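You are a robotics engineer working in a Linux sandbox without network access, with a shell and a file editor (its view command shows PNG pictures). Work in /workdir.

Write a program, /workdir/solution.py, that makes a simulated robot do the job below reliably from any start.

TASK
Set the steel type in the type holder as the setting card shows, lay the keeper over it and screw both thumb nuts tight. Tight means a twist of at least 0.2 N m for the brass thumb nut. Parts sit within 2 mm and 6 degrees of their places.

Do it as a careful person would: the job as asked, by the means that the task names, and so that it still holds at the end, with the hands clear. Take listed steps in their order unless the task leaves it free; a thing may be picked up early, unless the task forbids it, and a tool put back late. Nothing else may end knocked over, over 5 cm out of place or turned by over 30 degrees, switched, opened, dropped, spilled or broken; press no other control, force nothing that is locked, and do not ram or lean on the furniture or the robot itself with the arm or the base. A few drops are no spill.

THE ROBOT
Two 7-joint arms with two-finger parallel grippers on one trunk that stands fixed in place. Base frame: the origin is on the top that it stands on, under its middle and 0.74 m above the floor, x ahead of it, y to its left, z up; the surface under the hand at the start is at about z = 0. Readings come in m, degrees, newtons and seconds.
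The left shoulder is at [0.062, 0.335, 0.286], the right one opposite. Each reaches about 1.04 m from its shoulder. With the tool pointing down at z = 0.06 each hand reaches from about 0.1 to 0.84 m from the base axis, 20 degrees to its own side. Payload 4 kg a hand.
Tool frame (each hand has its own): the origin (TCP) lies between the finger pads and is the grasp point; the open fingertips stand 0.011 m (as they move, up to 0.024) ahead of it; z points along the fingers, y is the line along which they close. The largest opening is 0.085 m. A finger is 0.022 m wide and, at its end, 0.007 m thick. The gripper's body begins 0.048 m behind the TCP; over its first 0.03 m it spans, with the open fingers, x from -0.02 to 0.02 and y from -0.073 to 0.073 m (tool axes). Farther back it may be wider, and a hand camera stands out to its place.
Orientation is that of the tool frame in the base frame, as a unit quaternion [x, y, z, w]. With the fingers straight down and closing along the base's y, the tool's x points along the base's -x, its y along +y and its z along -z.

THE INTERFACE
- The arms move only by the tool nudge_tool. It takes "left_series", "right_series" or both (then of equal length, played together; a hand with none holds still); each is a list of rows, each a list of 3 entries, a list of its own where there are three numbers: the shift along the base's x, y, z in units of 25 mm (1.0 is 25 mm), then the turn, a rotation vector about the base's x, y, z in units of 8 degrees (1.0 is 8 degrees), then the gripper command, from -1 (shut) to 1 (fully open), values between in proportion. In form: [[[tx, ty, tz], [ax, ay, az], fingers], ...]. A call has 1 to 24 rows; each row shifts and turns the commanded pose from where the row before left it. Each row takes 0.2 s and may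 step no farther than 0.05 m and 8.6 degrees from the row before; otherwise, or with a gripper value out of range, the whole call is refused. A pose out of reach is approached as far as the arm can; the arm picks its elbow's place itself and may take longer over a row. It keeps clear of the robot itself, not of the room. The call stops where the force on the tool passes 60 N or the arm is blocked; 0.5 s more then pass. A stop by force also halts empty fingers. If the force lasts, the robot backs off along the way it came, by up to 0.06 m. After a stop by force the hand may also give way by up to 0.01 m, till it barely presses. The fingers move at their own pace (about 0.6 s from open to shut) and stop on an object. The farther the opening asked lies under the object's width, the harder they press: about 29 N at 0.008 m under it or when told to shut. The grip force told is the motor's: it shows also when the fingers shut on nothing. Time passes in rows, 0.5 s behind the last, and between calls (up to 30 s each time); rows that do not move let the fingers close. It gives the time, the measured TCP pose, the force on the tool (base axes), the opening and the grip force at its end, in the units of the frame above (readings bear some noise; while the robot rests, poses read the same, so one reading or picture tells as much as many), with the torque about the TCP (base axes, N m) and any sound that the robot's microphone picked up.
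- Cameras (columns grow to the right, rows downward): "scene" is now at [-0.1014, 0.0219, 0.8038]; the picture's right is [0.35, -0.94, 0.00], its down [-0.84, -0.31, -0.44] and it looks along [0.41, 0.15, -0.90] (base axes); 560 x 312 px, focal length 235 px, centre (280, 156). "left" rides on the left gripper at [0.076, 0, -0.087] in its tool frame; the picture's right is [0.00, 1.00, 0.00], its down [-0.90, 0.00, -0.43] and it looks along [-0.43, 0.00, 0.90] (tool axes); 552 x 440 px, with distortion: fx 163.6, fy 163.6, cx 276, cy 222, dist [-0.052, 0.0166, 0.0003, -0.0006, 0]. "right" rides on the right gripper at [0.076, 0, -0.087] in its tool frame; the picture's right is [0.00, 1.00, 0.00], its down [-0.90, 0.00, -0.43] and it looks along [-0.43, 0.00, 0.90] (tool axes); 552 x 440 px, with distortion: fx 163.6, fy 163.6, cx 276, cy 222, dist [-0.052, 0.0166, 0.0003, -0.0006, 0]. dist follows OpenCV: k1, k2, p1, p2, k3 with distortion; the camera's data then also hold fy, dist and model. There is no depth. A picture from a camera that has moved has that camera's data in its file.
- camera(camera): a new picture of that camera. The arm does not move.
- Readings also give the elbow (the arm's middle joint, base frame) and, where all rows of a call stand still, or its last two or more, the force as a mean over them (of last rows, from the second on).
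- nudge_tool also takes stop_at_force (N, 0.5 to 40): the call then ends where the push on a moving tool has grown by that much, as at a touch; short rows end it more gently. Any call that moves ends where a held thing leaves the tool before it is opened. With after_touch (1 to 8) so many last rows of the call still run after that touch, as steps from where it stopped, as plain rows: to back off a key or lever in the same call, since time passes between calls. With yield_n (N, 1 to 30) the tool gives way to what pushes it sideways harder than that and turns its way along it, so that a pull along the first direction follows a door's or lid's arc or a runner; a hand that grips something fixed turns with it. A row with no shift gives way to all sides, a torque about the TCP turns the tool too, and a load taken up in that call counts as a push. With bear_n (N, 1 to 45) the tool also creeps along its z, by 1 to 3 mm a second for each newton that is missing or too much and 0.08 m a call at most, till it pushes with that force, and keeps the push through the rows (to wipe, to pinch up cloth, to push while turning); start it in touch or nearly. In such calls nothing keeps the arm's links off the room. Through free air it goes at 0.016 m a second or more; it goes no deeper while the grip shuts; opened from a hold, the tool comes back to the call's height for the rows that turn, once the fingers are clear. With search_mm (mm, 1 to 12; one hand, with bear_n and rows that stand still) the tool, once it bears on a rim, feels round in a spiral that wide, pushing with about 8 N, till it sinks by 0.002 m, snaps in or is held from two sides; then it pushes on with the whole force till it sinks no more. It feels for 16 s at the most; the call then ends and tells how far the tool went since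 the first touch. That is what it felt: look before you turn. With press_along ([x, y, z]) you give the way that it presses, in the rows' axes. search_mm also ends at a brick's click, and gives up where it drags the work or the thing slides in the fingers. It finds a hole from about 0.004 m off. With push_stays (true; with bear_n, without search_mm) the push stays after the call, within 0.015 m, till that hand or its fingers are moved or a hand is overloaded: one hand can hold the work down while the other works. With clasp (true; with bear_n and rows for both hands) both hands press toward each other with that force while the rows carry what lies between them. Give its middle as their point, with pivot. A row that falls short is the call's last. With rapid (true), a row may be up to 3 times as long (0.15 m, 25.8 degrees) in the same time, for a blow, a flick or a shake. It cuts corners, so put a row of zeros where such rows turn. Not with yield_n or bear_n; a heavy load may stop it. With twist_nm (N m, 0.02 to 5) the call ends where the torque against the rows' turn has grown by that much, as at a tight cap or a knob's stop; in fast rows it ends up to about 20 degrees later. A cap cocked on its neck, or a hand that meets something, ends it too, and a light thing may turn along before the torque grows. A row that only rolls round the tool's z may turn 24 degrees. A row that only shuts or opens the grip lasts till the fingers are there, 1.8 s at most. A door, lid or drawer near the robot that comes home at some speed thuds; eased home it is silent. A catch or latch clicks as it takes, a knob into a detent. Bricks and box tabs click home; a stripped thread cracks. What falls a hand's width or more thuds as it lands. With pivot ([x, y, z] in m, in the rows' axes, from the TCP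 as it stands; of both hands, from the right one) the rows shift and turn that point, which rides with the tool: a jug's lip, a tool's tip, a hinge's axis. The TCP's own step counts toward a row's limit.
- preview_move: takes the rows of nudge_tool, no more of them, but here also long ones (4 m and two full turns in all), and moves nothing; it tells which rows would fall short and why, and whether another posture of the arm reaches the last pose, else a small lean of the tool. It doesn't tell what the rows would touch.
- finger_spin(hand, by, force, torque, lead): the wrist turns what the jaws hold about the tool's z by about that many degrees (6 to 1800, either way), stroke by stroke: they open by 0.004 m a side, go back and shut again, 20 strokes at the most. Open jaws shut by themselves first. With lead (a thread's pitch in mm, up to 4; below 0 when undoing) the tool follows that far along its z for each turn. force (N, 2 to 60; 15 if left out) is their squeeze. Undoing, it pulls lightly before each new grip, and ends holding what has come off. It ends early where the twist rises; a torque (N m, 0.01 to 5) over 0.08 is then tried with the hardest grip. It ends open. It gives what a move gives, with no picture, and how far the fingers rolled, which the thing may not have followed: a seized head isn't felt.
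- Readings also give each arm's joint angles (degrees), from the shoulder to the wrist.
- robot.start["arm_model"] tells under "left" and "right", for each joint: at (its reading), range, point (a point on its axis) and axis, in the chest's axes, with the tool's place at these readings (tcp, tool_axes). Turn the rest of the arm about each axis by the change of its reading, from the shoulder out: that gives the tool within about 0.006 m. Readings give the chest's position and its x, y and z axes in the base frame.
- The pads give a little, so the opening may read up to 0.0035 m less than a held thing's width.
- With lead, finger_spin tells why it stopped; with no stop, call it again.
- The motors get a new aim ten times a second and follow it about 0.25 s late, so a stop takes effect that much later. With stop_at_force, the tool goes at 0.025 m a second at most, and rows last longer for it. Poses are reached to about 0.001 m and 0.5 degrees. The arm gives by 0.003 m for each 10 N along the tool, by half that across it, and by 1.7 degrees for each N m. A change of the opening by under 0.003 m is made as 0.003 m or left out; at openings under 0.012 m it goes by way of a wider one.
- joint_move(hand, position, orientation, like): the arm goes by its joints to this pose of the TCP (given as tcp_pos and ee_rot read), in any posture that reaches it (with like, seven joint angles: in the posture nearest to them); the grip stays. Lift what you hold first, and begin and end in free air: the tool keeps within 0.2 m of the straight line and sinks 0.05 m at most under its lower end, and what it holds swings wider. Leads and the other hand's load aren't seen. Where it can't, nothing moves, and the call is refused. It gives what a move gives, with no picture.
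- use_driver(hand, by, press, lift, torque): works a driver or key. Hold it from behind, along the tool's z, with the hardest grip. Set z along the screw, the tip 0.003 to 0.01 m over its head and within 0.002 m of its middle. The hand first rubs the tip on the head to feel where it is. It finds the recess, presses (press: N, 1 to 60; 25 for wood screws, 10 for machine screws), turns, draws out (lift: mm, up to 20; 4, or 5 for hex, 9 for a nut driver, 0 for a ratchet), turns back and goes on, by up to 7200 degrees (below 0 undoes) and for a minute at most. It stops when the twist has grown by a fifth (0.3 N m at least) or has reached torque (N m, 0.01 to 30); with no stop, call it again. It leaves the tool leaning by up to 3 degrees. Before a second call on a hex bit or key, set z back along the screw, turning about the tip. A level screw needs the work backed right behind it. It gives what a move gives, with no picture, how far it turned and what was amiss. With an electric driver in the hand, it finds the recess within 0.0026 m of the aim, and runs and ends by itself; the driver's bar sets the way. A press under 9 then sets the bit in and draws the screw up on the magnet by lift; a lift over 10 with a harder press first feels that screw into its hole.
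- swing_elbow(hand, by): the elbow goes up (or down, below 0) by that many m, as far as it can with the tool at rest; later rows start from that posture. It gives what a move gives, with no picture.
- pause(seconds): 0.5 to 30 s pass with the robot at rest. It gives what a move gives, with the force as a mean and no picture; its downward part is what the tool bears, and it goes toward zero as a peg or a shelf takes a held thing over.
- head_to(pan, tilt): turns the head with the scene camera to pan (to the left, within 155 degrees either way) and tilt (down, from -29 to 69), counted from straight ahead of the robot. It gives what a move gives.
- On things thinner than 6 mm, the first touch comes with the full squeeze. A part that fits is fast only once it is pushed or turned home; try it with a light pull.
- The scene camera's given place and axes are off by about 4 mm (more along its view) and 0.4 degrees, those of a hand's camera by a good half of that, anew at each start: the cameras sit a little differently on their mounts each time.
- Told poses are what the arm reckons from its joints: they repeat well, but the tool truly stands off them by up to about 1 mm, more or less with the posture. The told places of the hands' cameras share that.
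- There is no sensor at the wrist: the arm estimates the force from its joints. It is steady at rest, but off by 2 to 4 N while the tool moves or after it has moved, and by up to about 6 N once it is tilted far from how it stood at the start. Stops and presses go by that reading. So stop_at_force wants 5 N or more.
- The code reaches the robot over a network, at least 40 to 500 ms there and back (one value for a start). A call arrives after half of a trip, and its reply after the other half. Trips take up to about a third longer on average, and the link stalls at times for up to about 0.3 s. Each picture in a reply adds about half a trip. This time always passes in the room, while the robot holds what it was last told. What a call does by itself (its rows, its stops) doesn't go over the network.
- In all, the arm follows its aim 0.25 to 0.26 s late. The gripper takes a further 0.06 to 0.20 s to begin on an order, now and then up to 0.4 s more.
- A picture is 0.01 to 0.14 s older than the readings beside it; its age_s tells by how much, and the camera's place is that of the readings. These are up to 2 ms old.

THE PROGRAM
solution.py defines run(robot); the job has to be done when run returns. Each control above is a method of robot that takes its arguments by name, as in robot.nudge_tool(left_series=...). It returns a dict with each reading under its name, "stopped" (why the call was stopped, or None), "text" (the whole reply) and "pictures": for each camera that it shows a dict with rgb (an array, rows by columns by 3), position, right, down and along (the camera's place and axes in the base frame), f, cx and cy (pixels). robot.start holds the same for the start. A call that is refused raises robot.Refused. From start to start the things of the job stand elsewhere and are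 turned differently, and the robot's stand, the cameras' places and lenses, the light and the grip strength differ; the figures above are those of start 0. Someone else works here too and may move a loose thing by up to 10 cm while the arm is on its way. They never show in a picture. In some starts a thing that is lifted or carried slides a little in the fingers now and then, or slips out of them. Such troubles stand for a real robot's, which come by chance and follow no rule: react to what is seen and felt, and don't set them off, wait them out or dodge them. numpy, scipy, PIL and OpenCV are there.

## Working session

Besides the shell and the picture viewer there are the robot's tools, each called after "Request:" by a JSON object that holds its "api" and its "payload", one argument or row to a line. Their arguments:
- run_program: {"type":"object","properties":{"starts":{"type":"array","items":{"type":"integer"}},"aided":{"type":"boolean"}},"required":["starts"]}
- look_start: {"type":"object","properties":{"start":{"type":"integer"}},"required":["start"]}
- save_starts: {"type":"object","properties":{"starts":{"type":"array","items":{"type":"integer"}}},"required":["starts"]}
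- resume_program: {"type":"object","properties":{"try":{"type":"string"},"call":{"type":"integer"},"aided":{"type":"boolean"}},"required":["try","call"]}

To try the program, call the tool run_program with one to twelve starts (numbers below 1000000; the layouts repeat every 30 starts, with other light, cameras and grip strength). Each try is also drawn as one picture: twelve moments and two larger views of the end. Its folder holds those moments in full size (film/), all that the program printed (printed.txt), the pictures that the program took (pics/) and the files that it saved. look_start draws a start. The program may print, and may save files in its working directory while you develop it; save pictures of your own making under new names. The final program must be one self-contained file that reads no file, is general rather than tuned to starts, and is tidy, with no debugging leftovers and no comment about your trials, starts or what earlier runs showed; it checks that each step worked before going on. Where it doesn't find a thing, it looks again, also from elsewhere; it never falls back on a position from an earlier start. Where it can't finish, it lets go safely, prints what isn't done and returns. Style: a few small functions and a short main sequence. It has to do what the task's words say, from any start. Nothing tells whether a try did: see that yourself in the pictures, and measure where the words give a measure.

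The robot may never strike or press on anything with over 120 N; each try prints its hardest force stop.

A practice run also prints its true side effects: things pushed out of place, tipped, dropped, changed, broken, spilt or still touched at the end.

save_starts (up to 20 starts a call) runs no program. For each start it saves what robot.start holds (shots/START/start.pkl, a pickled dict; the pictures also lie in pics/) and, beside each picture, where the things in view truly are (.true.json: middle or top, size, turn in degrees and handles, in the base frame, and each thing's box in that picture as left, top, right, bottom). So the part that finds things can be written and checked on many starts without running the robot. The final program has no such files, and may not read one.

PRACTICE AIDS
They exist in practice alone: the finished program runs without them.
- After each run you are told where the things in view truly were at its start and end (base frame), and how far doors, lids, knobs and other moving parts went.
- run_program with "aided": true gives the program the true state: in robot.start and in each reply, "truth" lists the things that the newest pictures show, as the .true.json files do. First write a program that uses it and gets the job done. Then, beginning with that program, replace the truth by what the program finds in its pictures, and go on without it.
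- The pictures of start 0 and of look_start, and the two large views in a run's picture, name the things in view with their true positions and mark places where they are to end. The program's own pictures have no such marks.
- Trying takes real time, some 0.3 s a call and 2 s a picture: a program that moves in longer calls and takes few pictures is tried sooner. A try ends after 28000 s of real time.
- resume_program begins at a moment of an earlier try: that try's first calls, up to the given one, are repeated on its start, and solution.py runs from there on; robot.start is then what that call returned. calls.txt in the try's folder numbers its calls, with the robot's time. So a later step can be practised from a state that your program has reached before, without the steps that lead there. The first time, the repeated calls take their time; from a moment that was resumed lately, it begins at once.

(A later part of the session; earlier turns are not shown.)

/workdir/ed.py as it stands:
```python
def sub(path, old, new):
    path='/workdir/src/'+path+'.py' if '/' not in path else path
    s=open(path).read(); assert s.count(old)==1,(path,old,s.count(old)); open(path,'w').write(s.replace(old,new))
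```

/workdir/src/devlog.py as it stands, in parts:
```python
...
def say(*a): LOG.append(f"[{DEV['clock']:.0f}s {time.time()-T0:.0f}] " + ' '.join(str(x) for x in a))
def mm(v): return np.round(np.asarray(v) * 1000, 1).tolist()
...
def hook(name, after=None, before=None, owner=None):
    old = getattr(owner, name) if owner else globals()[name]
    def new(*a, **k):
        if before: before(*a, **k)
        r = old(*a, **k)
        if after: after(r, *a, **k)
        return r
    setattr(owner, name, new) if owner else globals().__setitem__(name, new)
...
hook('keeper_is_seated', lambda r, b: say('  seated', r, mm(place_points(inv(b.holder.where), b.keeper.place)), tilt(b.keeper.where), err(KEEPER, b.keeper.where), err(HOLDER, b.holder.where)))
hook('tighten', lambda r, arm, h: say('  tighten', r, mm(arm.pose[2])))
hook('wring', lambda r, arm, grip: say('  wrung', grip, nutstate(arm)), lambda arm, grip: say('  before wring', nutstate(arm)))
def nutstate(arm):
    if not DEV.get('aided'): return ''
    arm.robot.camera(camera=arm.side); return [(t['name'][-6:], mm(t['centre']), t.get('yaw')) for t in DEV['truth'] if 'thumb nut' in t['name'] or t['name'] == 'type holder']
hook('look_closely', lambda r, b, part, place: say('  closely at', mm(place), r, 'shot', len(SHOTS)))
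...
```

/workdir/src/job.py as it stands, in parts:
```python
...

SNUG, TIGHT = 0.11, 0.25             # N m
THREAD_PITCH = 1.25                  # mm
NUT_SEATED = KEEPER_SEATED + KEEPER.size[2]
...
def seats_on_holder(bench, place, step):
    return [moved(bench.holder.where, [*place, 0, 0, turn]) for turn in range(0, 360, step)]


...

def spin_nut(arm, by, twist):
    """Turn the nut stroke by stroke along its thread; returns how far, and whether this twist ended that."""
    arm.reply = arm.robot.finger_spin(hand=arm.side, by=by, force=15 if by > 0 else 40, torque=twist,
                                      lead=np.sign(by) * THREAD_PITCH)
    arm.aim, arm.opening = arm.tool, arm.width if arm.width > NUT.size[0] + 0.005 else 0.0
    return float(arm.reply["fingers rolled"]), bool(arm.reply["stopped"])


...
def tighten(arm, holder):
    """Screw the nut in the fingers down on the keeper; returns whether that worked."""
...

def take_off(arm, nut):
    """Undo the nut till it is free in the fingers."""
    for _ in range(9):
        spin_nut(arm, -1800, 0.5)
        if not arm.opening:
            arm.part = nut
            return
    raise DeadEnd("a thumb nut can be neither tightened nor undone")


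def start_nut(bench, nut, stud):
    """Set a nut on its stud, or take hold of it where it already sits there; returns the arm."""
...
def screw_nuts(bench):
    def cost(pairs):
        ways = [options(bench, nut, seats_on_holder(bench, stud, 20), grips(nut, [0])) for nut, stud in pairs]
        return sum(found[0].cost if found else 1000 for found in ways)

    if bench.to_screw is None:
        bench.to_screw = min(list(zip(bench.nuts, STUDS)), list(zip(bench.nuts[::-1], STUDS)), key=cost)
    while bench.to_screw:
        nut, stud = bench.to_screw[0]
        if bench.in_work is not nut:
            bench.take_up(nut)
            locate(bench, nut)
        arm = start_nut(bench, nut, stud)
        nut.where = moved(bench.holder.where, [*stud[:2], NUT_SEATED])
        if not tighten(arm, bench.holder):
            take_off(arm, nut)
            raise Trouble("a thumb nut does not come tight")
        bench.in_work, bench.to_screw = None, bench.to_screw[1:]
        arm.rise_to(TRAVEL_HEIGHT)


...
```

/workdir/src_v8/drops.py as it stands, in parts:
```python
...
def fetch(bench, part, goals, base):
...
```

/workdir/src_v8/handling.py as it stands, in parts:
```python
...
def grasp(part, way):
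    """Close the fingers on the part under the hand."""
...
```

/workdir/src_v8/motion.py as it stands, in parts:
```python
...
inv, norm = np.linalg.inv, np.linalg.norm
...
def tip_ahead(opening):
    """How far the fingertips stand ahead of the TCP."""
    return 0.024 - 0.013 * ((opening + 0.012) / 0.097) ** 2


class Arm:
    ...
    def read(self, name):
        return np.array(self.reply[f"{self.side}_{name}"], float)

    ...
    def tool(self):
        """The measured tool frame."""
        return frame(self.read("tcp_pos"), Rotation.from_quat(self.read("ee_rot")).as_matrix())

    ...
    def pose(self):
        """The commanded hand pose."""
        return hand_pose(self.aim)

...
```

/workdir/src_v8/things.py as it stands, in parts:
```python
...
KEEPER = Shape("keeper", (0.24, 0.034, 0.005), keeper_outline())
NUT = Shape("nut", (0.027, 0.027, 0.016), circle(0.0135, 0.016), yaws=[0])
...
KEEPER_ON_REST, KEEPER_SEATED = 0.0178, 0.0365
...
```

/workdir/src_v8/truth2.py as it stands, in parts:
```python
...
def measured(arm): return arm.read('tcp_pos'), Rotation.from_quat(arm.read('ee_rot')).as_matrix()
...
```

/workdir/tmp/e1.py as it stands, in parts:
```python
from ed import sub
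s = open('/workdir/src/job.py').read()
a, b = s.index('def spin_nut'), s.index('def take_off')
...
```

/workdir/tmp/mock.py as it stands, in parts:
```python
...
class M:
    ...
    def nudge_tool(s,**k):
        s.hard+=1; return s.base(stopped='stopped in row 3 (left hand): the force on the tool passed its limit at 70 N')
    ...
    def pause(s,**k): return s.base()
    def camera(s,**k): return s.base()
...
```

```bash
cd /workdir && for r in 057 059 060 061 062 063; do echo == $r; head -40 runs/${r}_start312/printed.txt | cut -c1-220; done; tail -42 runs/063_start312/solution.py
```

```text
== 057
[0.2468, 0.2343, 0.0702] [('type keeper', [0.245, 0.131, 0.039], -90.0), ('brass thumb ', [0.245, 0.236, 0.049], 83.0)]
40 180.0 None [0.245, 0.2357, 0.0694] -92.7 [('type keeper', [0.245, 0.131, 0.039], -90.0), ('brass thumb ', [0.245, 0.236, 0.049], 82.0)]
15 180.0 None [0.246, 0.2354, 0.0694] -150.3 [('type keeper', [0.245, 0.131, 0.039], -90.0), ('brass thumb ', [0.245, 0.236, 0.049], 81.0)]
40 180.0 None [0.246, 0.2359, 0.0695] -150.7 [('type keeper', [0.245, 0.131, 0.039], -90.0), ('brass thumb ', [0.245, 0.236, 0.049], 81.0)]
15 48.0 the twist at the wrist rose to the torque asked for [0.246, 0.2354, 0.0692] -41.9 [('type keeper', [0.245, 0.131, 0.039], -90.0), ('brass thumb ', [0.245, 0.236, 0.049], 80.0)]
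40 180.0 None [0.2454, 0.2352, 0.0681] -48.3 [('type keeper', [0.245, 0.131, 0.039], -90.0), ('brass thumb ', [0.245, 0.236, 0.049], 79.0)]
15 180.0 None [0.2459, 0.2355, 0.0666] -70.6 [('type keeper', [0.245, 0.131, 0.039], -90.0), ('brass thumb ', [0.245, 0.236, 0.049], 79.0)]
60 180.0 None [0.2464, 0.2354, 0.0662] -93.8 [('type keeper', [0.245, 0.131, 0.039], -90.0), ('brass thumb ', [0.245, 0.236, 0.049], 78.0)]
25 180.0 None [0.2467, 0.2351, 0.0653] -98.7 [('type keeper', [0.245, 0.131, 0.039], -90.0), ('brass thumb ', [0.246, 0.236, 0.049], 77.0)]
40 180.0 None [0.2469, 0.234, 0.0667] -150.1 [('type keeper', [0.245, 0.131, 0.039], -90.0), ('brass thumb ', [0.246, 0.236, 0.049], 77.0)]
== 059
0.0 0.05 0.1 -11.5!(-0.11) -10.2!(-0.1) -10.5!(-0.16) -19.9(-0.32)
0.0 0.1 0.2 -12.6!(-0.26) -17.9!(-0.22) -19.7(-0.25) -20.0(-0.18)
0.0 0.15 0.1 -15.7!(-0.18) -19.9(-0.16) -19.8(-0.15) -19.8(-0.22)
0.0 0.2 0.0 -19.9(-0.32) -19.7(-0.34) -20.1(-0.15) -20.1(-0.14)
0.0 0.25 0.0 -20.1(-0.25) -19.7(-0.27) -19.9(-0.17) -19.8(-0.24)
0.0 0.3 0.1 -19.9(-0.25) -19.7(-0.2) -19.9(-0.38) -19.9(-0.12)
0.0 0.35 0.1 -19.8(-0.19) -20.1(-0.12) -19.9(-0.33) -19.9(-0.31)
0.0 0.4 0.0 -20.0(-0.31) -19.6(-0.26) -19.6(-0.35) -20.1(-0.29)
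0.0 0.5 0.1 -19.8(-0.32) -19.8(-0.32) -19.9(-0.28) -19.8(-0.19)
-1 0.05 22.6 -0.4!(-0.17) -0.5!(-0.09) -0.4!(-0.08) 0.1!(-0.17)
-1 0.1 23.3 -0.4!(-0.15) -0.4!(-0.16) -0.4!(-0.21) -0.4!(-0.16)
-1 0.15 22.9 -0.2!(-0.21) -0.5!(-0.3) -0.8!(-0.2) -1.3!(-0.23)
-1 0.2 22.9 -0.9!(-0.28) -1.4!(-0.09) -3.2!(-0.21) -1.1!(-0.35)
-1 0.25 22.2 -2.7!(-0.27) -19.9(-0.22) -19.8(-0.31) -6.1!(-0.33)
-1 0.3 22.7 -19.8(-0.2) -2.7!(-0.2) -5.8!(-0.12) -19.9(-0.23)
-1 0.35 22.4 -19.9(-0.12) -19.9(-0.22) -20.1(-0.18) -3.3!(-0.14)
-1 0.4 22.8 -19.7(-0.22) -20.3(-0.31) -19.9(-0.37) -20.3(-0.29)
-1 0.5 23.3 -19.6(-0.26) -19.9(-0.25) -20.0(-0.39) -20.0(-0.1)
== 060
start 83.0 -0.22
undo 8 each [(84.0, -0.18), (84.0, -0.23), (84.0, -0.27), (85.0, -0.24), (85.0, -0.19), (85.0, -0.3), (85.0, -0.23), (86.0, -0.32), (86.0, -0.31), (86.0, -0.19)]
tighten 4 each [(86.0, -0.15), (86.0, -0.15), (86.0, -0.17), (86.0, -0.06), (86.0, -0.15), (86.0, -0.12), (85.0, -0.04), (85.0, -0.2), (85.0, -0.27), (85.0, -0.21), (85.0, -0.2), (85.0, -0.15), (85.0, -0.21), (85.0, -0.1
[{'name': 'letter k type', 'centre': [0.246, 0.202, 0.027], 'size': [0.012, 0.017, 0.038], 'yaw': -90.0, 'tilt': 0, 'foot_top_z': [0.008, 0.046]}, {'name': 'figure two type', 'centre': [0.246, 0.138, 0.027], 'size': [0.0
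== 061
1.5 0.0758 22.5 [(1.5, 0.0, 0.7, 0.0277), (3.0, 0.0, 3.8, 0.0277), (4.5, 0.1, 6.2, 0.0277), (6.0, 0.2, 7.0, 0.0277), (7.5, 0.4, 10.1, 0.0277), (9.0, 1.4, 10.4, 0.0277), (10.5, 3.3, 11.2, 0.0277), (12.0, 4.3, 11.2, 0.0277
3 0.0758 23.0 [(3, 0.0, 2.4, 0.0277), (6, 0.1, 7.8, 0.0277), (9, 0.9, 10.9, 0.0277), (12, 4.8, 11.6, 0.0277), (15, 6.8, 13.5, 0.0277)]
6 0.0763 22.7 [(6, 0.1, 9.0, 0.0277), (12, 5.2, 10.3, 0.0277), (18, 11.0, 10.9, 0.0277)]
== 062
83.0
tight 0.15 1!>83 1!>83 2!>83 0!>83
tight 0.18 45>82 33!>82 20!>82 1!>82
tight 0.21 45>81 20!>81 45>81 30!>80
tight 0.24 45>80 10!>80 45>80 10!>80
tight 0.28 45>80 16!>80 45>79 15!>79
tight 0.33 45>79 45>79 45>79 45>79
undo -45>79 -45>80 -45>80 -45>81 -45>81 -45>82 -45>83 -45>83
undo -360>155
free 0.085 30>125 30>96
free 0.1 1!>93 2!>92
free 0.12 2!>91 2!>89
free 0.15 0!>88 1!>87
again 0.05 0!>87 0!>87
again 0.085 0!>87 0!>87
again 0.12 0!>87 0!>87
again 0.15 1!>87 1!>86
again 0.18 21!>86 53!>85
again 0.21 200>83 2!>82
again 0.25 124!>81 70!>78
again 0.3 200>76 200>74
== 063
('83', [0.245, 0.236])
1 deg/row; slip 144 load time 28.8 total 59 ['82', '81', '81'] [0.246, 0.236]
0.25 deg/row; slip 36.0 load time 28.8 total 58 ['80', '79', '79'] [0.246, 0.236]
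0.5 deg/row; slip 72.0 load time 28.8 total 59 ['78', '77', '77'] [0.246, 0.236]
2 deg/row; slip 144 load time 14.4 total 45 ['76', '76', '76'] [0.246, 0.236]
4 deg/row; slip 144 load time 7.2 total 38 ['76', '76', '76'] [0.246, 0.236]
8 deg/row; slip 144 load time 3.6 total 35 ['76', '75', '75'] [0.246, 0.236]
24 deg/row; slip 144 load time 1.2000000000000002 total 32 ['75', '75', '75'] [0.246, 0.236]
1 deg/row; slip 144 load time 28.8 total 59 ['75', '75', '74'] [0.246, 0.236]
import numpy as np
def run(robot):
    def go(turns, grip, **k):
        return robot.nudge_tool(right_series=[[[0,0,0],[0,0,t/8],grip] for t in turns], **k)
    def nut():
        things = robot.camera(camera="right")["truth"]
        n=[t for t in things if "thumb nut" in t["name"] and t["centre"][2] > .03]
        return f"{n[0]['yaw']:.0f}", n[0]['centre'][:2]
    go([-8]*6,0.0); print(nut())
    for step in (1,0.25,0.5,2,4,8,24,1):
        t0=go([0],0.0)['clock']; out=[]
        for k in range(6):
            go([0],-1); n=int(min(24,24/step)); go([-step]*n,-1); go([0],0.0); r=go([step*n/4]*4,0.0)
            if k%2: out.append(nut()[0])
        print(step,'deg/row; slip',6*n*step,'load time',6*n*.2,'total',round(r['clock']-t0),out,nut()[1])
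    go([0],0.0); robot.nudge_tool(right_series=[[[0,0,1],[0,0,0],0]]*2)
```

```bash
cd /workdir && grep -E "== call.*nut|felt to 5|SEARCHED|spin \[|wring|wrung" runs/064_start333/log.txt | tail -32 | cut -c1-200; grep -E "== call.*nut|felt to 5|SEARCHED|spin \[|wring|wrung" runs/064_start312/log.txt | tail -30 | head -16| cut -c1-200; grep -n -A12 "finger_spin" runs/064_start312/calls.txt | sed -n 1,24p | cut -c1-200
```

```text
[941s 795]     # 577 spin [194.3, -112.7, 72.2] 0.042 T 0.11 j7 23.0 ['fingers rolled: 0.0', 'stopped: the twist at the wrist rose to the torque asked for']
[952s 806]     # 578 spin [194.2, -112.9, 72.2] 0.042 T 0.11 j7 23.5 ['fingers rolled: 0.0', 'stopped: the twist at the wrist rose to the torque asked for']
[964s 816]     # 579 spin [194.1, -113.0, 72.2] 0.042 T 0.11 j7 24.5 ['fingers rolled: 1.0', 'stopped: the twist at the wrist rose to the torque asked for']
[971s 825]     # 580 spin [194.4, -112.8, 72.3] 0.042 T 0.25 j7 60.2 ['fingers rolled: 45.0']
[974s 827]   before wring [('mb nut', [194.0, -114.0, 49.0], -42.0), ('mb nut', [321.0, -351.0, 8.0], -121.0), ('holder', [194.0, -220.0, 27.0], -90.0)]
[1231s 1152]   wrung [ 0.19 -0.11  0.07 90.15 -0.05] [('mb nut', [194.0, -114.0, 49.0], -51.0), ('mb nut', [321.0, -351.0, 8.0], -121.0), ('holder', [194.0, -220.0, 27.0], -90.0)]
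[1243s 1165]     # 704 spin [194.0, -114.4, 68.0] 0.0417 T 0.11 j7 7.1 ['fingers rolled: 1.0', 'stopped: the twist at the wrist rose to the torque asked for']
[1254s 1180]     # 705 spin [193.7, -114.9, 67.6] 0.0417 T 0.11 j7 7.3 ['fingers rolled: 0.0', 'stopped: the twist at the wrist rose to the torque asked for']
[1266s 1193]     # 706 spin [193.9, -114.8, 66.9] 0.0417 T 0.11 j7 7.6 ['fingers rolled: 1.0', 'stopped: the twist at the wrist rose to the torque asked for']
[1270s 1197] == call 711 nut None
[1296s 1219] == call 718 nut ('right', 'pick', array([   0.32,   -0.35,    0.03, -162.  ,   -8.  ]), 'place', array([   0.11,   -0.06,    0.03, -162.  ,   -8.  ]), 'goal', [110.0, -60.0, 0.0], 'cost',
[1393s 1297] == call 775 nut None
[1393s 1297] == call 775 nut None
[1393s 1321] == call 775 nut None
[1427s 1340] == call 778 nut ('right', 'pick', array([  0.34,  -0.38,   0.03, 148.01,  -2.98]), 'place', array([   0.35,    0.02,    0.03, -108.  ,   -2.98]), 'goal', [350.0, 20.0, 16.0], 'cost', 13, 
[1497s 1406] == call 828 nut None
[1497s 1406] == call 828 nut None
[1538s 1448] == call 832 nut ('right', 'pick', array([  0.35,   0.03,   0.02, -73.73, -40.  ]), 'place', array([  0.33,   0.22,   0.02, 180.  ,  50.  ]), 'goal', [342.0, 220.0, 13.5], 'cost', 58, 'of'
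[1631s 1521] == call 886 nut ('right', 'pick', array([  0.36,   0.22,   0.03, 174.41, -24.  ]), 'place', array([  0.49,   0.34,   0.02, 180.  ,  66.  ]), 'goal', [510.0, 340.0, 0.0], 'cost', 81, 'of',
[1727s 1592] == call 943 nut ('left', 'pick', array([ 0.51,  0.34,  0.03, 64.75,  0.  ]), 'place', array([   0.19,   -0.32,    0.08, -137.68,   -0.  ]), 'goal', [194.4, -323.8, 53.3], 'cost', 5, 'of',
[1823s 1705]     # 971 spin [194.7, -325.4, 74.0] 0.042 T 0.25 j7 22.2 ['fingers rolled: 870.0']
[1894s 1790]     # 972 spin [194.6, -324.9, 71.3] 0.042 T 0.25 j7 23.3 ['fingers rolled: 900.0']
[1943s 1848]     # 973 spin [193.9, -325.6, 70.2] 0.042 T 0.11 j7 -114.6 ['fingers rolled: 373.0', 'stopped: the twist at the wrist rose to the torque asked for']
[1954s 1862]     # 974 spin [193.9, -325.6, 70.1] 0.042 T 0.11 j7 -113.7 ['fingers rolled: 1.0', 'stopped: the twist at the wrist rose to the torque asked for']
[1966s 1876]     # 975 spin [193.7, -325.7, 70.1] 0.042 T 0.11 j7 -113.4 ['fingers rolled: 0.0', 'stopped: the twist at the wrist rose to the torque asked for']
[1978s 1891]     # 976 spin [193.7, -325.7, 70.0] 0.042 T 0.11 j7 -113.5 ['fingers rolled: 1.0', 'stopped: the twist at the wrist rose to the torque asked for']
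[1985s 1901]     # 977 spin [193.6, -324.8, 69.6] 0.0417 T 0.25 j7 -72.3 ['fingers rolled: 45.0']
[1989s 1904]   before wring [('mb nut', [194.0, -114.0, 49.0], -51.0), ('mb nut', [194.0, -326.0, 49.0], 152.0), ('holder', [194.0, -220.0, 27.0], -90.0)]
[2241s 2320]   wrung [ 0.19 -0.32  0.07 90.34 -0.07] [('mb nut', [194.0, -114.0, 49.0], -51.0), ('mb nut', [194.0, -326.0, 49.0], 151.0), ('holder', [194.0, -220.0, 27.0], -90.0)]
[2260s 2344]     # 1101 spin [194.2, -324.0, 70.0] 0.0417 T 0.11 j7 -28.3 ['fingers rolled: 2.0', 'stopped: the twist at the wrist rose to the torque asked for']
[2271s 2360]     # 1102 spin [194.2, -324.0, 69.9] 0.0417 T 0.11 j7 -27.6 ['fingers rolled: 0.0', 'stopped: the twist at the wrist rose to the torque asked for']
[2282s 2375]     # 1103 spin [194.1, -324.0, 70.0] 0.0417 T 0.11 j7 -27.5 ['fingers rolled: 0.0', 'stopped: the twist at the wrist rose to the torque asked for']
[550s 408]   SEARCHED to 15.2
[662s 497]   SEARCHED to 14.3
[972s 712] == call 706 nut ('right', 'pick', array([  0.3 ,   0.2 ,   0.03, 162.  ,   0.  ]), 'place', array([  0.24,   0.23,   0.08, -28.05,  -0.  ]), 'goal', [245.0, 234.3, 53.3], 'cost', 1, 'of', 1
[1072s 820]     # 736 spin [245.9, 236.1, 73.9] 0.0421 T 0.25 j7 -171.6 ['fingers rolled: 990.0']
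[1144s 902]     # 737 spin [245.6, 235.2, 70.9] 0.0421 T 0.11 j7 -171.8 ['fingers rolled: 900.0']
[1181s 945]     # 738 spin [245.5, 235.2, 70.4] 0.0421 T 0.11 j7 -38.6 ['fingers rolled: 245.0', 'stopped: the twist at the wrist rose to the torque asked for']
[1193s 957]     # 739 spin [245.5, 235.4, 70.2] 0.0421 T 0.11 j7 -38.4 ['fingers rolled: 0.0', 'stopped: the twist at the wrist rose to the torque asked for']
[1204s 970]     # 740 spin [245.5, 235.3, 70.1] 0.0421 T 0.11 j7 -39.0 ['fingers rolled: 1.0', 'stopped: the twist at the wrist rose to the torque asked for']
[1215s 983]     # 741 spin [245.3, 235.1, 70.0] 0.0421 T 0.11 j7 -39.2 ['fingers rolled: 0.0', 'stopped: the twist at the wrist rose to the torque asked for']
[1223s 992]     # 742 spin [245.3, 235.6, 69.8] 0.0417 T 0.25 j7 -77.3 ['fingers rolled: 45.0']
[1227s 995]   before wring [('mb nut', [246.0, 236.0, 49.0], 88.0), ('mb nut', [289.0, -115.0, 8.0], -89.0), ('holder', [245.0, 130.0, 27.0], -90.0)]
[1496s 1393]   wrung [  0.25   0.24   0.07 -90.05   0.11] [('mb nut', [246.0, 236.0, 49.0], 84.0), ('mb nut', [289.0, -115.0, 8.0], -89.0), ('holder', [245.0, 130.0, 27.0], -90.0)]
[1508s 1407]     # 866 spin [246.3, 235.4, 70.1] 0.0421 T 0.11 j7 2.0 ['fingers rolled: 0.0', 'stopped: the twist at the wrist rose to the torque asked for']
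[1519s 1421]     # 867 spin [246.2, 235.5, 70.0] 0.0421 T 0.11 j7 0.5 ['fingers rolled: 2.0', 'stopped: the twist at the wrist rose to the torque asked for']
[1530s 1435]     # 868 spin [246.3, 235.6, 70.0] 0.0421 T 0.11 j7 0.4 ['fingers rolled: 0.0', 'stopped: the twist at the wrist rose to the torque asked for']
[1562s 1457] == call 897 nut ('right', 'pick', array([  0.29,  -0.12,   0.03, 180.  ,   0.  ]), 'place', array([  0.24,   0.02,   0.08, -30.05,  -0.  ]), 'goal', [244.8, 24.3, 53.3], 'cost', 3, 'of', 
736:736 1071.9 s finger_spin
737:737 1143.6 s finger_spin
738:738 1181.2 s finger_spin
739:739 1192.7 s finger_spin
740:740 1204.2 s finger_spin
741:741 1215.4 s finger_spin
742:742 1222.8 s finger_spin
743-743 1226.7 s nudge_tool
744-744 1226.9 s camera
745-745 1228.0 s nudge_tool
746-746 1229.3 s nudge_tool
747-747 1234.8 s nudge_tool
748-748 1235.9 s nudge_tool
749-749 1236.8 s nudge_tool
750-750 1238.0 s nudge_tool
751-751 1243.5 s nudge_tool
752-752 1244.8 s nudge_tool
753-753 1245.8 s nudge_tool
754-754 1247.2 s nudge_tool
--
866:866 1507.7 s finger_spin
867:867 1519.0 s finger_spin
868:868 1530.5 s finger_spin
869-869 1531.8 s nudge_tool
```

```bash
cd /workdir && cat > solution.py <<'EOF'
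import numpy as np
def run(robot):
    def go(turns, grip, **k):
        return robot.nudge_tool(right_series=[[[0,0,0],[0,0,t/8],grip] for t in turns], **k)
    def nut():
        things = robot.camera(camera="right")["truth"]
        n=[t for t in things if "thumb nut" in t["name"] and t["centre"][2] > .03]
        return n[0]['yaw']
    def tq(s=1.0): return round(robot.pause(seconds=s)['right_ft_torque'][2], 3)
    print(robot.pause(seconds=1)['text'][:900])
    print('open', [tq() for _ in range(5)], [tq(4) for _ in range(4)], nut())
    go([-1]*3, -0.1); print('open after -3', [tq() for _ in range(4)])
    go([1]*3, -0.1); print('open after +3', [tq() for _ in range(4)])
    go([0], -1); print('shut', [tq() for _ in range(4)])
    go([-1]*3, -1); print('shut after -3', [tq() for _ in range(6)], nut())
    go([0], -.1); go([3], -.1)
    for _ in range(4):
        if 108 < nut() % 360 < 300: break
        r = robot.finger_spin(hand='right', by=-170, force=40, torque=0.5, lead=-1.25); print('undo', r['fingers rolled'], r['stopped'], nut(), r['right_joint angles'][6], r['right_width'])
    go([0], -1); out = []
    while nut() % 360 > 118: go([-4], -1)
    for k in range(22):
        go([-0.5]*4, -1); out.append((nut(), round(np.mean([tq(.5) for _ in range(3)]), 2)))
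    print(out)
    go([0],0.0); robot.nudge_tool(right_series=[[[0,0,1],[0,0,0],0]]*2)
EOF
```

```text
(no output)
```

Request:
{"api": "resume_program", "payload": {
  "try": "064_start312",
  "call": 744,
  "aided": true
}}

```text
start 312: the program ran to its end; ended at 1473 s after 214 calls; force stops 0; side effects: none; picture: runs/065_start312/film.png
truly, at the start (base frame, m): figure seven type middle [0.176, 0.42, 0.025], turned -55.0 degrees; dash type middle [0.212, 0.367, 0.025], turned -55.0 degrees; letter k type middle [0.231, 0.341, 0.025], turned -55.0 degrees; figure two type middle [0.234, 0.441, 0.025], turned -55.0 degrees; letter p type middle [0.271, 0.388, 0.025], turned -55.0 degrees; figure three type middle [0.158, -0.122, 0.025], turned -73.0 degrees; figure five type middle [0.167, -0.153, 0.025], turned -73.0 degrees; letter l type middle [0.176, -0.183, 0.025], turned -73.0 degrees; figure seven type middle [0.21, -0.089, 0.025], turned -73.0 degrees; figure four type middle [0.229, -0.151, 0.025], turned -73.0 degrees; type keeper middle [0.395, 0.151, 0.02], turned -103.0 degrees; brass thumb nut middle [0.305, 0.199, 0.008], turned -79.0 degrees; brass thumb nut middle [0.289, -0.115, 0.008], turned -89.0 degrees; setting card middle [0.592, 0.328, 0.133], turned -89.0 degrees; figure one type middle [0.253, 0.415, 0.025], turned -55.0 degrees; type block middle [0.228, 0.398, 0.008], turned -55.0 degrees
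truly, at the end (base frame, m): figure seven type middle [0.245, 0.186, 0.027], turned -90.0 degrees; dash type middle [0.245, 0.122, 0.027], turned -90.0 degrees; letter k type middle [0.245, 0.202, 0.027], turned -90.0 degrees; figure two type middle [0.245, 0.138, 0.027], turned -90.0 degrees; letter p type middle [0.245, 0.058, 0.027], turned -90.0 degrees; figure three type middle [0.245, 0.17, 0.027], turned -90.0 degrees; figure five type middle [0.245, 0.154, 0.027], turned -90.0 degrees; letter l type middle [0.245, 0.074, 0.027], turned -90.0 degrees; figure seven type middle [0.245, 0.106, 0.027], turned -90.0 degrees; figure four type middle [0.245, 0.09, 0.027], turned -90.0 degrees; type keeper middle [0.246, 0.13, 0.039], turned -90.0 degrees; brass thumb nut middle [0.245, 0.236, 0.049], turned 88.0 degrees; brass thumb nut middle [0.289, -0.115, 0.008], turned -89.0 degrees; type holder middle [0.245, 0.13, 0.027], turned -90.0 degrees; letter e type middle [0.194, 0.393, 0.025], turned -56.0 degrees; type block middle [0.228, 0.397, 0.008], turned -56.0 degrees
clock: 1228.8
left_tcp_pos: [0.1692, 0.7355, 0.3087]
left_ee_rot: [0.792, 0.611, -0.001, 0.003]
left_ft_force: [-0.1, 0.9, 0.2]
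left_mean force: [-0.13, 0.91, 0.16]
left_ft_torque: [-0.19, -0.12, 0.17]
left_width: 0.023
left_finger_force: 0.1
left_joint angles: [82.5, -16.8, 154.0, 88.1, 7.2, 77.1, -4.4]
left_elbow: [0.0619, 0.45, 0.6891]
right_tcp_pos: [0.2454, 0.235, 0.0704]
right_ee_rot: [0.707, 0.708, -0.001, -0.001]
right_ft_force: [1.0, -3.5, -0.3]
right_mean force: [0.86, -3.45, -0.36]
right_ft_torque: [0.46, 0.11, -0.29]
right_width: 0.0417
right_finger_force: 0.1
right_joint angles: [62.4, 53.3, -19.0, 70.3, 17.5, 59.2, 7.0]
right_elbow: [0.2211, -0.035, 0.539]
chest position: [0.0, -0.0, 0.2857]
chest axes: [[1.0, 0.0, 0.0], [0.0, 1.0, 0.0], [0.0, 0.0, 1.0]]
head pan, tilt: [34.4, 65.3]
open [-0.26, -0.26, -0.27, -0.26, -0.26] [-0.26, -0.24, -0.25, -0.26] 88.0
open after -3 [-0.2, -0.2, -0.19, -0.19]
open after +3 [-0.18, -0.16, -0.18, -0.18]
shut [-0.2, -0.22, -0.25, -0.28]
shut after -3 [-0.15, -0.18, -0.17, -0.18, -0.17, -0.22] 88.0
undo -170.0 None -125.0 157.9 0.0417
[(115.0, np.float64(-0.3)), (113.0, np.float64(-0.27)), (111.0, np.float64(-0.26)), (109.0, np.float64(-0.25)), (107.0, np.float64(-0.31)), (105.0, np.float64(-0.32)), (103.0, np.float64(-0.3)), (101.0, np.float64(-0.26)), (100.0, np.float64(-0.27)), (98.0, np.float64(-0.28)), (96.0, np.float64(-0.25)), (94.0, np.float64(-0.34)), (93.0, np.float64(-0.3)), (92.0, np.float64(-0.27)), (91.0, np.float64(-0.31)), (90.0, np.float64(-0.3)), (89.0, np.float64(-0.27)), (88.0, np.float64(-0.25)), (88.0, np.float64(-0.29)), (88.0, np.float64(-0.31)), (88.0, np.float64(-0.35)), (88.0, np.float64(-0.39))]
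```

```bash
cd /workdir && cat > tmp/probe_head.py <<'EOF'
import numpy as np
from scipy.spatial.transform import Rotation as R
class P:
    def __init__(s, robot, side):
        s.r, s.side = robot, side; s.last = robot.start
        s.home = np.array(s.last[side + '_tcp_pos']); s.rot = R.from_quat(s.last[side + '_ee_rot']); s.j7 = s.last[side + '_joint angles'][6]
    def rows(s, rows, **k):
        s.last = s.r.nudge_tool(**{s.side + '_series': rows}, **k); return s.last
    def go(s, turns, grip, **k): return s.rows([[[0, 0, 0], [0, 0, t / 8], grip] for t in turns], **k)
    def nut(s):
        things = s.r.camera(camera=s.side)["truth"]
        n = min((t for t in things if "thumb nut" in t["name"]), key=lambda t: np.linalg.norm(t['centre'][:2] - s.home[:2]))
        s.centre = np.array(n['centre']); return int(n['yaw'])
    def to(s, yaw=0, shift=(0, 0, 0), tilt=(0, 0, 0)):
        s.go([0], -0.1); s.nut()
        goal = R.from_euler('z', yaw, degrees=True) * s.rot * R.from_rotvec(tilt, degrees=True)
        sign = 1 if s.side == 'right' else -1
        for _ in range(2):
            turn = -(s.last[s.side + '_joint angles'][6] - s.j7) * sign + yaw
            if abs(turn) > 10: n = int(abs(turn) // 8) + 1; s.go([turn / n] * n, -0.1)
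        for _ in range(2):
            d = np.r_[s.centre[:2], s.home[2]] + goal.apply(shift) / 1000 - s.last[s.side + '_tcp_pos']
            w = (goal * R.from_quat(s.last[s.side + '_ee_rot']).inv()).as_rotvec(degrees=True)
            s.rows([[(d / .05).tolist(), (w / 16).tolist(), -0.1]] * 2)
    def spin(s, by, force=40, torque=0.5):
        s.last = s.r.finger_spin(hand=s.side, by=by, force=force, torque=torque, lead=float(np.sign(by)) * .01); return s.last
    def reset(s, stall):
        s.to(-60)
        for _ in range(8):
            if (s.nut() - stall + 180) % 360 - 180 > 12: break
            s.go([0], -1); s.go([1.5] * 20, -1); s.to(-60)
        gap = (s.nut() - stall + 180) % 360 - 180
        s.go([0], -1); s.go([-(gap + 8) / 24] * 24, -1); s.go([0], -0.1)
        return s.nut()
    def strokes(s, count, step, n=24, every=4):
        out = []
        for k in range(count):
            s.go([0], -1); s.go([-step] * n, -1); s.go([0], -0.1); m = int(step * n // 8) + 1; s.go([step * n / m] * m, -0.1)
            if k % every == every - 1: out.append(s.nut())
        return out
EOF
cat tmp/probe_head.py > solution.py; cat >> solution.py <<'EOF'
def run(robot):
    p = P(robot, 'right')
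    def show(name, f, **to):
        a = p.reset(88); p.to(**to); c = p.centre; t = p.last['clock']; r = f()
        print(name, to, a, r, 'time', round(p.last['clock'] - t), 'moved', np.round((p.centre - c) * 1000), flush=True)
    def cont():
        p.go([0], -1); out = []
        for k in range(12):
            p.go([-.25] * 24, -1)
            if k % 4 == 3: out.append(p.nut())
        return out
    def hammer():
        out = []
        for k in range(6):
            p.go([-16] * 5, -1); p.go([0], -0.1); p.go([20] * 4, -0.1)
            if k % 2: out.append(p.nut())
        return out
    def spins():
        return [(p.spin(360, 60)['fingers rolled'], p.nut()) for _ in range(3)]
    base = lambda: p.strokes(12, .25)
    show('base', base)
    show('cont', cont)
    show('1deg', lambda: p.strokes(12, 1))
    show('hammer', hammer)
    show('spins', spins)
    show('base', base, yaw=-90)
    show('base', base, shift=(0, 0, 3))
    show('base', base, shift=(0, 0, -4))
    show('base', base, tilt=(3, 0, 0))
    show('base', base, tilt=(0, 10, 0))
    show('base', base, shift=(0, 1.5, 0))
    p.go([0], 0.0); p.rows([[[0, 0, 1], [0, 0, 0], 0]] * 2)
EOF
```

```text
(no output)
```

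Request:
{"api": "resume_program", "payload": {
  "try": "064_start312",
  "call": 744,
  "aided": true
}}

```text
start 312: the program ran to its end; ended at 3154 s after 1054 calls; force stops 0; side effects: none; picture: runs/066_start312/film.png
truly, at the start (base frame, m): figure seven type middle [0.176, 0.42, 0.025], turned -55.0 degrees; dash type middle [0.212, 0.367, 0.025], turned -55.0 degrees; letter k type middle [0.231, 0.341, 0.025], turned -55.0 degrees; figure two type middle [0.234, 0.441, 0.025], turned -55.0 degrees; letter p type middle [0.271, 0.388, 0.025], turned -55.0 degrees; figure three type middle [0.158, -0.122, 0.025], turned -73.0 degrees; figure five type middle [0.167, -0.153, 0.025], turned -73.0 degrees; letter l type middle [0.176, -0.183, 0.025], turned -73.0 degrees; figure seven type middle [0.21, -0.089, 0.025], turned -73.0 degrees; figure four type middle [0.229, -0.151, 0.025], turned -73.0 degrees; type keeper middle [0.395, 0.151, 0.02], turned -103.0 degrees; brass thumb nut middle [0.305, 0.199, 0.008], turned -79.0 degrees; brass thumb nut middle [0.289, -0.115, 0.008], turned -89.0 degrees; setting card middle [0.592, 0.328, 0.133], turned -89.0 degrees; figure one type middle [0.253, 0.415, 0.025], turned -55.0 degrees; type block middle [0.228, 0.398, 0.008], turned -55.0 degrees
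truly, at the end (base frame, m): figure seven type middle [0.245, 0.187, 0.027], turned -90.0 degrees; dash type middle [0.245, 0.123, 0.027], turned -90.0 degrees; letter k type middle [0.245, 0.203, 0.027], turned -90.0 degrees; figure two type middle [0.245, 0.139, 0.027], turned -90.0 degrees; letter p type middle [0.244, 0.059, 0.027], turned -90.0 degrees; figure three type middle [0.245, 0.171, 0.027], turned -90.0 degrees; figure five type middle [0.245, 0.155, 0.027], turned -90.0 degrees; letter l type middle [0.244, 0.075, 0.027], turned -90.0 degrees; figure seven type middle [0.245, 0.107, 0.027], turned -90.0 degrees; figure four type middle [0.245, 0.091, 0.027], turned -90.0 degrees; type keeper middle [0.245, 0.131, 0.039], turned -90.0 degrees; brass thumb nut middle [0.245, 0.237, 0.049], turned 85.0 degrees; brass thumb nut middle [0.289, -0.115, 0.008], turned -89.0 degrees; type holder middle [0.245, 0.131, 0.027], turned -90.0 degrees; letter e type middle [0.194, 0.393, 0.025], turned -56.0 degrees; type block middle [0.228, 0.397, 0.008], turned -56.0 degrees
base {} 90 [87, 86, 85] time 107 moved [-1.  0.  0.]
cont {} 89 [87, 85, 84] time 68 moved [-1.  0.  0.]
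1deg {} 90 [87, 85, 83] time 114 moved [-1.  0.  0.]
hammer {} 92 [87, 86, 85] time 29 moved [0. 0. 0.]
spins {} 92 [(360.0, 86), (360.0, 84), (360.0, 83)] time 103 moved [1. 0. 0.]
base {'yaw': -90} 90 [87, 86, 85] time 106 moved [0. 0. 0.]
base {'shift': (0, 0, 3)} 90 [86, 85, 84] time 107 moved [-1.  0.  0.]
base {'shift': (0, 0, -4)} 92 [87, 86, 85] time 107 moved [-1.  0.  0.]
base {'tilt': (3, 0, 0)} 89 [87, 86, 86] time 108 moved [-1.  0.  0.]
base {'tilt': (0, 10, 0)} 92 [87, 85, 84] time 107 moved [0. 0. 0.]
base {'shift': (0, 1.5, 0)} 90 [88, 86, 85] time 107 moved [1. 0. 0.]
```

```bash
cd /workdir && cat > tmp/e2.py <<'EOF'
from ed import sub
s = open('/workdir/src/job.py').read()
a, b = s.index('def spin_nut'), s.index('def take_off')
new = '''def spin_nut(arm, by, twist, force=15, lead=THREAD_PITCH):
    """Turn the nut stroke by stroke along its thread; returns how far, and whether this twist ended that."""
    arm.reply = arm.robot.finger_spin(hand=arm.side, by=by, force=force, torque=twist, lead=np.sign(by) * lead)
    arm.aim, arm.opening = arm.tool, arm.width if arm.width > NUT.size[0] + 0.005 else 0.0
    return float(arm.reply["fingers rolled"]), bool(arm.reply["stopped"])


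def resists(arm, twist):
    """Whether the nut stops two strokes in a row with this twist."""
    return all(spin_nut(arm, 30, twist, HARD_GRIP)[1] for _ in range(2))


def run_down(arm):
    """Spin the nut in the fingers down its stud; returns whether it has come to rest on the keeper."""
    to_go, arm.part = arm.load_height - NUT_SEATED, None
    while to_go > -0.006:
        turned_by, stopped = spin_nut(arm, 1080, TIGHT if to_go > 0.004 else SNUG)
        to_go -= max(turned_by, 90) / 360 * THREAD_PITCH / 1000
        if stopped and (to_go > 0.004 or arm.width < NUT.size[0] / 2):
            return False
        if stopped and resists(arm, SNUG):
            return True
    return False


def wring(arm):
    """Draw the seated nut as tight as the hardest grip can; returns whether it is fast.

    The pads slip long before the thread is at risk, and each slipping stroke takes the nut a little further.
    """
    for _ in range(WRINGS):
        spin_nut(arm, 720, OVERTIGHT, HARD_GRIP, lead=0.01)
    if resists(arm, TIGHT):
        return True
    print(f"The fingers slip on a thumb nut below {TIGHT} N m, so its twist could not be measured.")
    return resists(arm, SNUG)


'''
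open('/workdir/src/job.py', 'w').write(s[:a] + new + s[b:])
sub('job', 'SNUG, TIGHT = 0.11, 0.25             # N m', 'SNUG, TIGHT, OVERTIGHT = 0.11, 0.25, 0.5      # N m\nHARD_GRIP, WRINGS = 60, 4')
sub('job', 'spin_nut(arm, -1800, 0.5)', 'spin_nut(arm, -1800, OVERTIGHT, HARD_GRIP)')
sub('job', 'if not tighten(arm, bench.holder):', 'if not (run_down(arm) and wring(arm)):')
sub('devlog', "hook('tighten', lambda r, arm, h: say('  tighten', r, mm(arm.pose[2])))", "hook('run_down', lambda r, arm: say('  ran down', r, mm(arm.pose[2]), nutstate(arm)))")
sub('devlog', "hook('wring', lambda r, arm, grip: say('  wrung', grip, nutstate(arm)), lambda arm, grip: say('  before wring', nutstate(arm)))", "hook('wring', lambda r, arm: say('  tighten', r, nutstate(arm)))\nhook('spin_nut', lambda r, arm, by, *a, **k: by == 720 and say('  wrung', nutstate(arm)))")
s = open('/workdir/src/devlog.py').read()
a = s.index("    arm.robot.camera(camera=arm.side); return"); b = s.index('\n', a)
open('/workdir/src/devlog.py', 'w').write(s[:a] + """    arm.robot.camera(camera=arm.side); T = [t for t in DEV['truth'] if 'thumb nut' in t['name']]
    t = min(T, key=lambda t: norm(t['centre'][:2] - arm.tool[:2, 3])) if T else None
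    return t and f"NUT {t['yaw']:.0f} at {mm(t['centre'])} off {mm(t['centre'] - arm.tool[:3, 3])} holder {[(mm(h['centre'][:2]), h['yaw']) for h in DEV['truth'] if h['name'] == 'type holder']}\"""" + s[b:])
EOF
./py tmp/e2.py && ./build.sh devlog.py && grep -E "== call.*nut|felt to 5|SEARCHED|spin \[|TROUBLE" runs/064_start183/log.txt | head -16 | cut -c1-210
```

```text
1873 solution.py
[145s 103] TROUBLE a part slipped out of the fingers call 78
[315s 244] TROUBLE a part slipped out of the fingers call 198
[1030s 830] == call 719 nut ('left', 'pick', array([  0.29,  -0.02,   0.03, 126.  ,   0.  ]), 'place', array([   0.2 ,   -0.11,    0.08, -164.09,   -0.  ]), 'goal', [197.4, -114.6, 53.2], 'cost', 0, 'of', 246, 
[1059s 855]   felt to 51.0 F [ 0.2 -0.2 -0.9]
[1076s 880]   SEARCHED to 41.8
[1140s 946]     # 749 spin [194.4, -111.4, 66.6] 0.0415 T 0.11 j7 165.2 ['fingers rolled: 1020.0']
[1221s 1035]     # 750 spin [194.8, -111.4, 65.2] 0.0624 T 0.11 j7 166.4 ['fingers rolled: 900.0']
[1284s 1105]     # 751 spin [194.7, -111.5, 68.3] 0.0413 T 0.5 j7 -84.4 ['fingers rolled: -850.0']
[1357s 1179]     # 752 spin [194.4, -111.7, 71.0] 0.0413 T 0.5 j7 -165.4 ['fingers rolled: -820.0']
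[1410s 1234]     # 753 spin [193.7, -111.3, 77.3] 0.0271 T 0.5 j7 -164.6 ['fingers rolled: -540.0']
[1410s 1234] TROUBLE a thumb nut does not come tight call 753
[1512s 1314] == call 809 nut ('left', 'pick', array([   0.11,   -0.22,    0.03, -178.91,    0.  ]), 'place', array([   0.2 ,   -0.11,    0.08, -163.91,    0.  ]), 'goal', [196.8, -112.2, 53.2], 'cost', 1, 'of',
[1604s 1405]     # 838 spin [194.0, -111.0, 72.0] 0.0415 T 0.25 j7 163.1 ['fingers rolled: 1020.0']
[1675s 1472]     # 839 spin [193.8, -112.7, 67.9] 0.0413 T 0.11 j7 164.3 ['fingers rolled: 900.0']
[1712s 1505]     # 840 spin [194.1, -111.4, 67.4] 0.0415 T 0.11 j7 16.9 ['fingers rolled: 218.0', 'stopped: the twist at the wrist rose to the torque asked for']
[1723s 1515]     # 841 spin [194.1, -111.6, 67.3] 0.0415 T 0.11 j7 17.1 ['fingers rolled: 0.0', 'stopped: the twist at the wrist rose to the torque asked for']
```

```bash
cd /workdir && cat > tmp/e3.py <<'EOF'
from ed import sub
sub('job', '''def spin_nut(arm, by, twist, force=15, lead=THREAD_PITCH):
    """Turn the nut stroke by stroke along its thread; returns how far, and whether this twist ended that."""
    arm.reply = arm.robot.finger_spin(hand=arm.side, by=by, force=force, torque=twist, lead=np.sign(by) * lead)
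''', '''def spin_nut(arm, by, twist, force=HARD_GRIP):
    """Turn the nut stroke by stroke; returns how far, and whether this twist ended that.

    The hand follows the thread, but no deeper than to its pinch of a seated nut, which clears the type.
    """
    lead = np.clip((arm.tool[2, 3] - SEATED_PINCH) * 360 / by, 1e-5, THREAD_PITCH) if by > 0 else -THREAD_PITCH
    arm.reply = arm.robot.finger_spin(hand=arm.side, by=by, force=force, torque=twist, lead=1000 * float(lead))
''')
sub('job', 'spin_nut(arm, 30, twist, HARD_GRIP)', 'spin_nut(arm, 30, twist)')
sub('job', '''def run_down(arm):
    """Spin the nut in the fingers down its stud; returns whether it has come to rest on the keeper."""
    to_go, arm.part = arm.load_height - NUT_SEATED, None
    while to_go > -0.006:
        turned_by, stopped = spin_nut(arm, 1080, TIGHT if to_go > 0.004 else SNUG)
        to_go -= max(turned_by, 90) / 360 * THREAD_PITCH / 1000
''', '''def run_down(arm, to_go):
    """Spin the nut in the fingers so far down its stud; returns whether it has come to rest there."""
    arm.part = None
    while to_go > -0.006:
        turned_by, stopped = spin_nut(arm, 1080, TIGHT if to_go > 0.004 else SNUG, LIGHT_GRIP)
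        to_go -= max(turned_by, 90) / 360 * THREAD_PITCH
''')
sub('job', '''    for _ in range(WRINGS):
        spin_nut(arm, 720, OVERTIGHT, HARD_GRIP, lead=0.01)''', '''    for _ in range(4):
        spin_nut(arm, 720, OVERTIGHT)''')
sub('job', 'HARD_GRIP, WRINGS = 60, 4', 'LIGHT_GRIP, HARD_GRIP = 15, 60                # N')
sub('job', 'THREAD_PITCH = 1.25                  # mm', 'THREAD_PITCH, THREAD_LENGTH = 0.00125, 0.0075')
sub('job', 'NUT_SEATED = KEEPER_SEATED + KEEPER.size[2]\n', 'NUT_SEATED = KEEPER_SEATED + KEEPER.size[2]\nSEATED_PINCH = NUT_SEATED + 0.007 + tip_ahead(NUT.size[0])\n')
sub('job', 'spin_nut(arm, -1800, OVERTIGHT, HARD_GRIP)', 'spin_nut(arm, -1800, OVERTIGHT)')
sub('job', 'where it already sits there; returns the arm."""', 'where it already sits; returns the arm and the way left."""')
sub('job', 'return fetch(bench, nut, seats_on_holder(bench, stud, 20), bench.keeper)', 'return fetch(bench, nut, seats_on_holder(bench, stud, 20), bench.keeper), THREAD_LENGTH')
sub('job', '''    grasp(nut, way)
    return way.arm''', '''    grasp(nut, way)
    return way.arm, way.arm.load_height - NUT_SEATED''')
sub('job', 'arm = start_nut(bench, nut, stud)', 'arm, to_go = start_nut(bench, nut, stud)')
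sub('job', 'run_down(arm) and', 'run_down(arm, to_go) and')
sub('devlog', "hook('run_down', lambda r, arm: say", "hook('run_down', lambda r, arm, to_go: say")
EOF
./py tmp/e3.py && ./build.sh devlog.py && sed -n 1,12p src/job.py && sed -n '/^def spin_nut/,/^def persist/p' src/job.py
```

```text
1878 solution.py


# ---------------------------------------------------------------- the job

SNUG, TIGHT, OVERTIGHT = 0.11, 0.25, 0.5      # N m
LIGHT_GRIP, HARD_GRIP = 15, 60                # N
THREAD_PITCH, THREAD_LENGTH = 0.00125, 0.0075
NUT_SEATED = KEEPER_SEATED + KEEPER.size[2]
SEATED_PINCH = NUT_SEATED + 0.007 + tip_ahead(NUT.size[0])


def pocket(bench, index):
def spin_nut(arm, by, twist, force=HARD_GRIP):
    """Turn the nut stroke by stroke; returns how far, and whether this twist ended that.

    The hand follows the thread, but no deeper than to its pinch of a seated nut, which clears the type.
    """
    lead = np.clip((arm.tool[2, 3] - SEATED_PINCH) * 360 / by, 1e-5, THREAD_PITCH) if by > 0 else -THREAD_PITCH
    arm.reply = arm.robot.finger_spin(hand=arm.side, by=by, force=force, torque=twist, lead=1000 * float(lead))
    arm.aim, arm.opening = arm.tool, arm.width if arm.width > NUT.size[0] + 0.005 else 0.0
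    return float(arm.reply["fingers rolled"]), bool(arm.reply["stopped"])


def resists(arm, twist):
    """Whether the nut stops two strokes in a row with this twist."""
    return all(spin_nut(arm, 30, twist)[1] for _ in range(2))


def run_down(arm, to_go):
    """Spin the nut in the fingers so far down its stud; returns whether it has come to rest there."""
    arm.part = None
    while to_go > -0.006:
        turned_by, stopped = spin_nut(arm, 1080, TIGHT if to_go > 0.004 else SNUG, LIGHT_GRIP)
        to_go -= max(turned_by, 90) / 360 * THREAD_PITCH
        if stopped and (to_go > 0.004 or arm.width < NUT.size[0] / 2):
            return False
        if stopped and resists(arm, SNUG):
            return True
    return False


def wring(arm):
    """Draw the seated nut as tight as the hardest grip can; returns whether it is fast.

    The pads slip long before the thread is at risk, and each slipping stroke takes the nut a little further.
    """
    for _ in range(4):
        spin_nut(arm, 720, OVERTIGHT)
    if resists(arm, TIGHT):
        return True
    print(f"The fingers slip on a thumb nut below {TIGHT} N m, so its twist could not be measured.")
    return resists(arm, SNUG)


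def take_off(arm, nut):
    """Undo the nut till it is free in the fingers."""
    for _ in range(9):
        spin_nut(arm, -1800, OVERTIGHT)
        if not arm.opening:
            arm.part = nut
            return
    raise DeadEnd("a thumb nut can be neither tightened nor undone")


def start_nut(bench, nut, stud):
    """Set a nut on its stud, or take hold of it where it already sits; returns the arm and the way left."""
    miss = place_points(inv(bench.holder.where), nut.place) - stud
    if not (nut.upright and norm(miss[:2]) < 0.004 and -0.015 < miss[2] < -0.0015):
        return fetch(bench, nut, seats_on_holder(bench, stud, 20), bench.keeper), THREAD_LENGTH
    way = approach(bench, options(bench, nut, [nut.where], grips(nut, [0])))
    if not way:
        raise Trouble("the thumb nut on its stud cannot be reached")
    grasp(nut, way)
    return way.arm, way.arm.load_height - NUT_SEATED


def screw_nuts(bench):
    def cost(pairs):
        ways = [options(bench, nut, seats_on_holder(bench, stud, 20), grips(nut, [0])) for nut, stud in pairs]
        return sum(found[0].cost if found else 1000 for found in ways)

    if bench.to_screw is None:
        bench.to_screw = min(list(zip(bench.nuts, STUDS)), list(zip(bench.nuts[::-1], STUDS)), key=cost)
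    while bench.to_screw:
        nut, stud = bench.to_screw[0]
        if bench.in_work is not nut:
            bench.take_up(nut)
            locate(bench, nut)
        arm, to_go = start_nut(bench, nut, stud)
        nut.where = moved(bench.holder.where, [*stud[:2], NUT_SEATED])
        if not (run_down(arm, to_go) and wring(arm)):
            take_off(arm, nut)
            raise Trouble("a thumb nut does not come tight")
        bench.in_work, bench.to_screw = None, bench.to_screw[1:]
        arm.rise_to(TRAVEL_HEIGHT)


def persist(bench, step):
```

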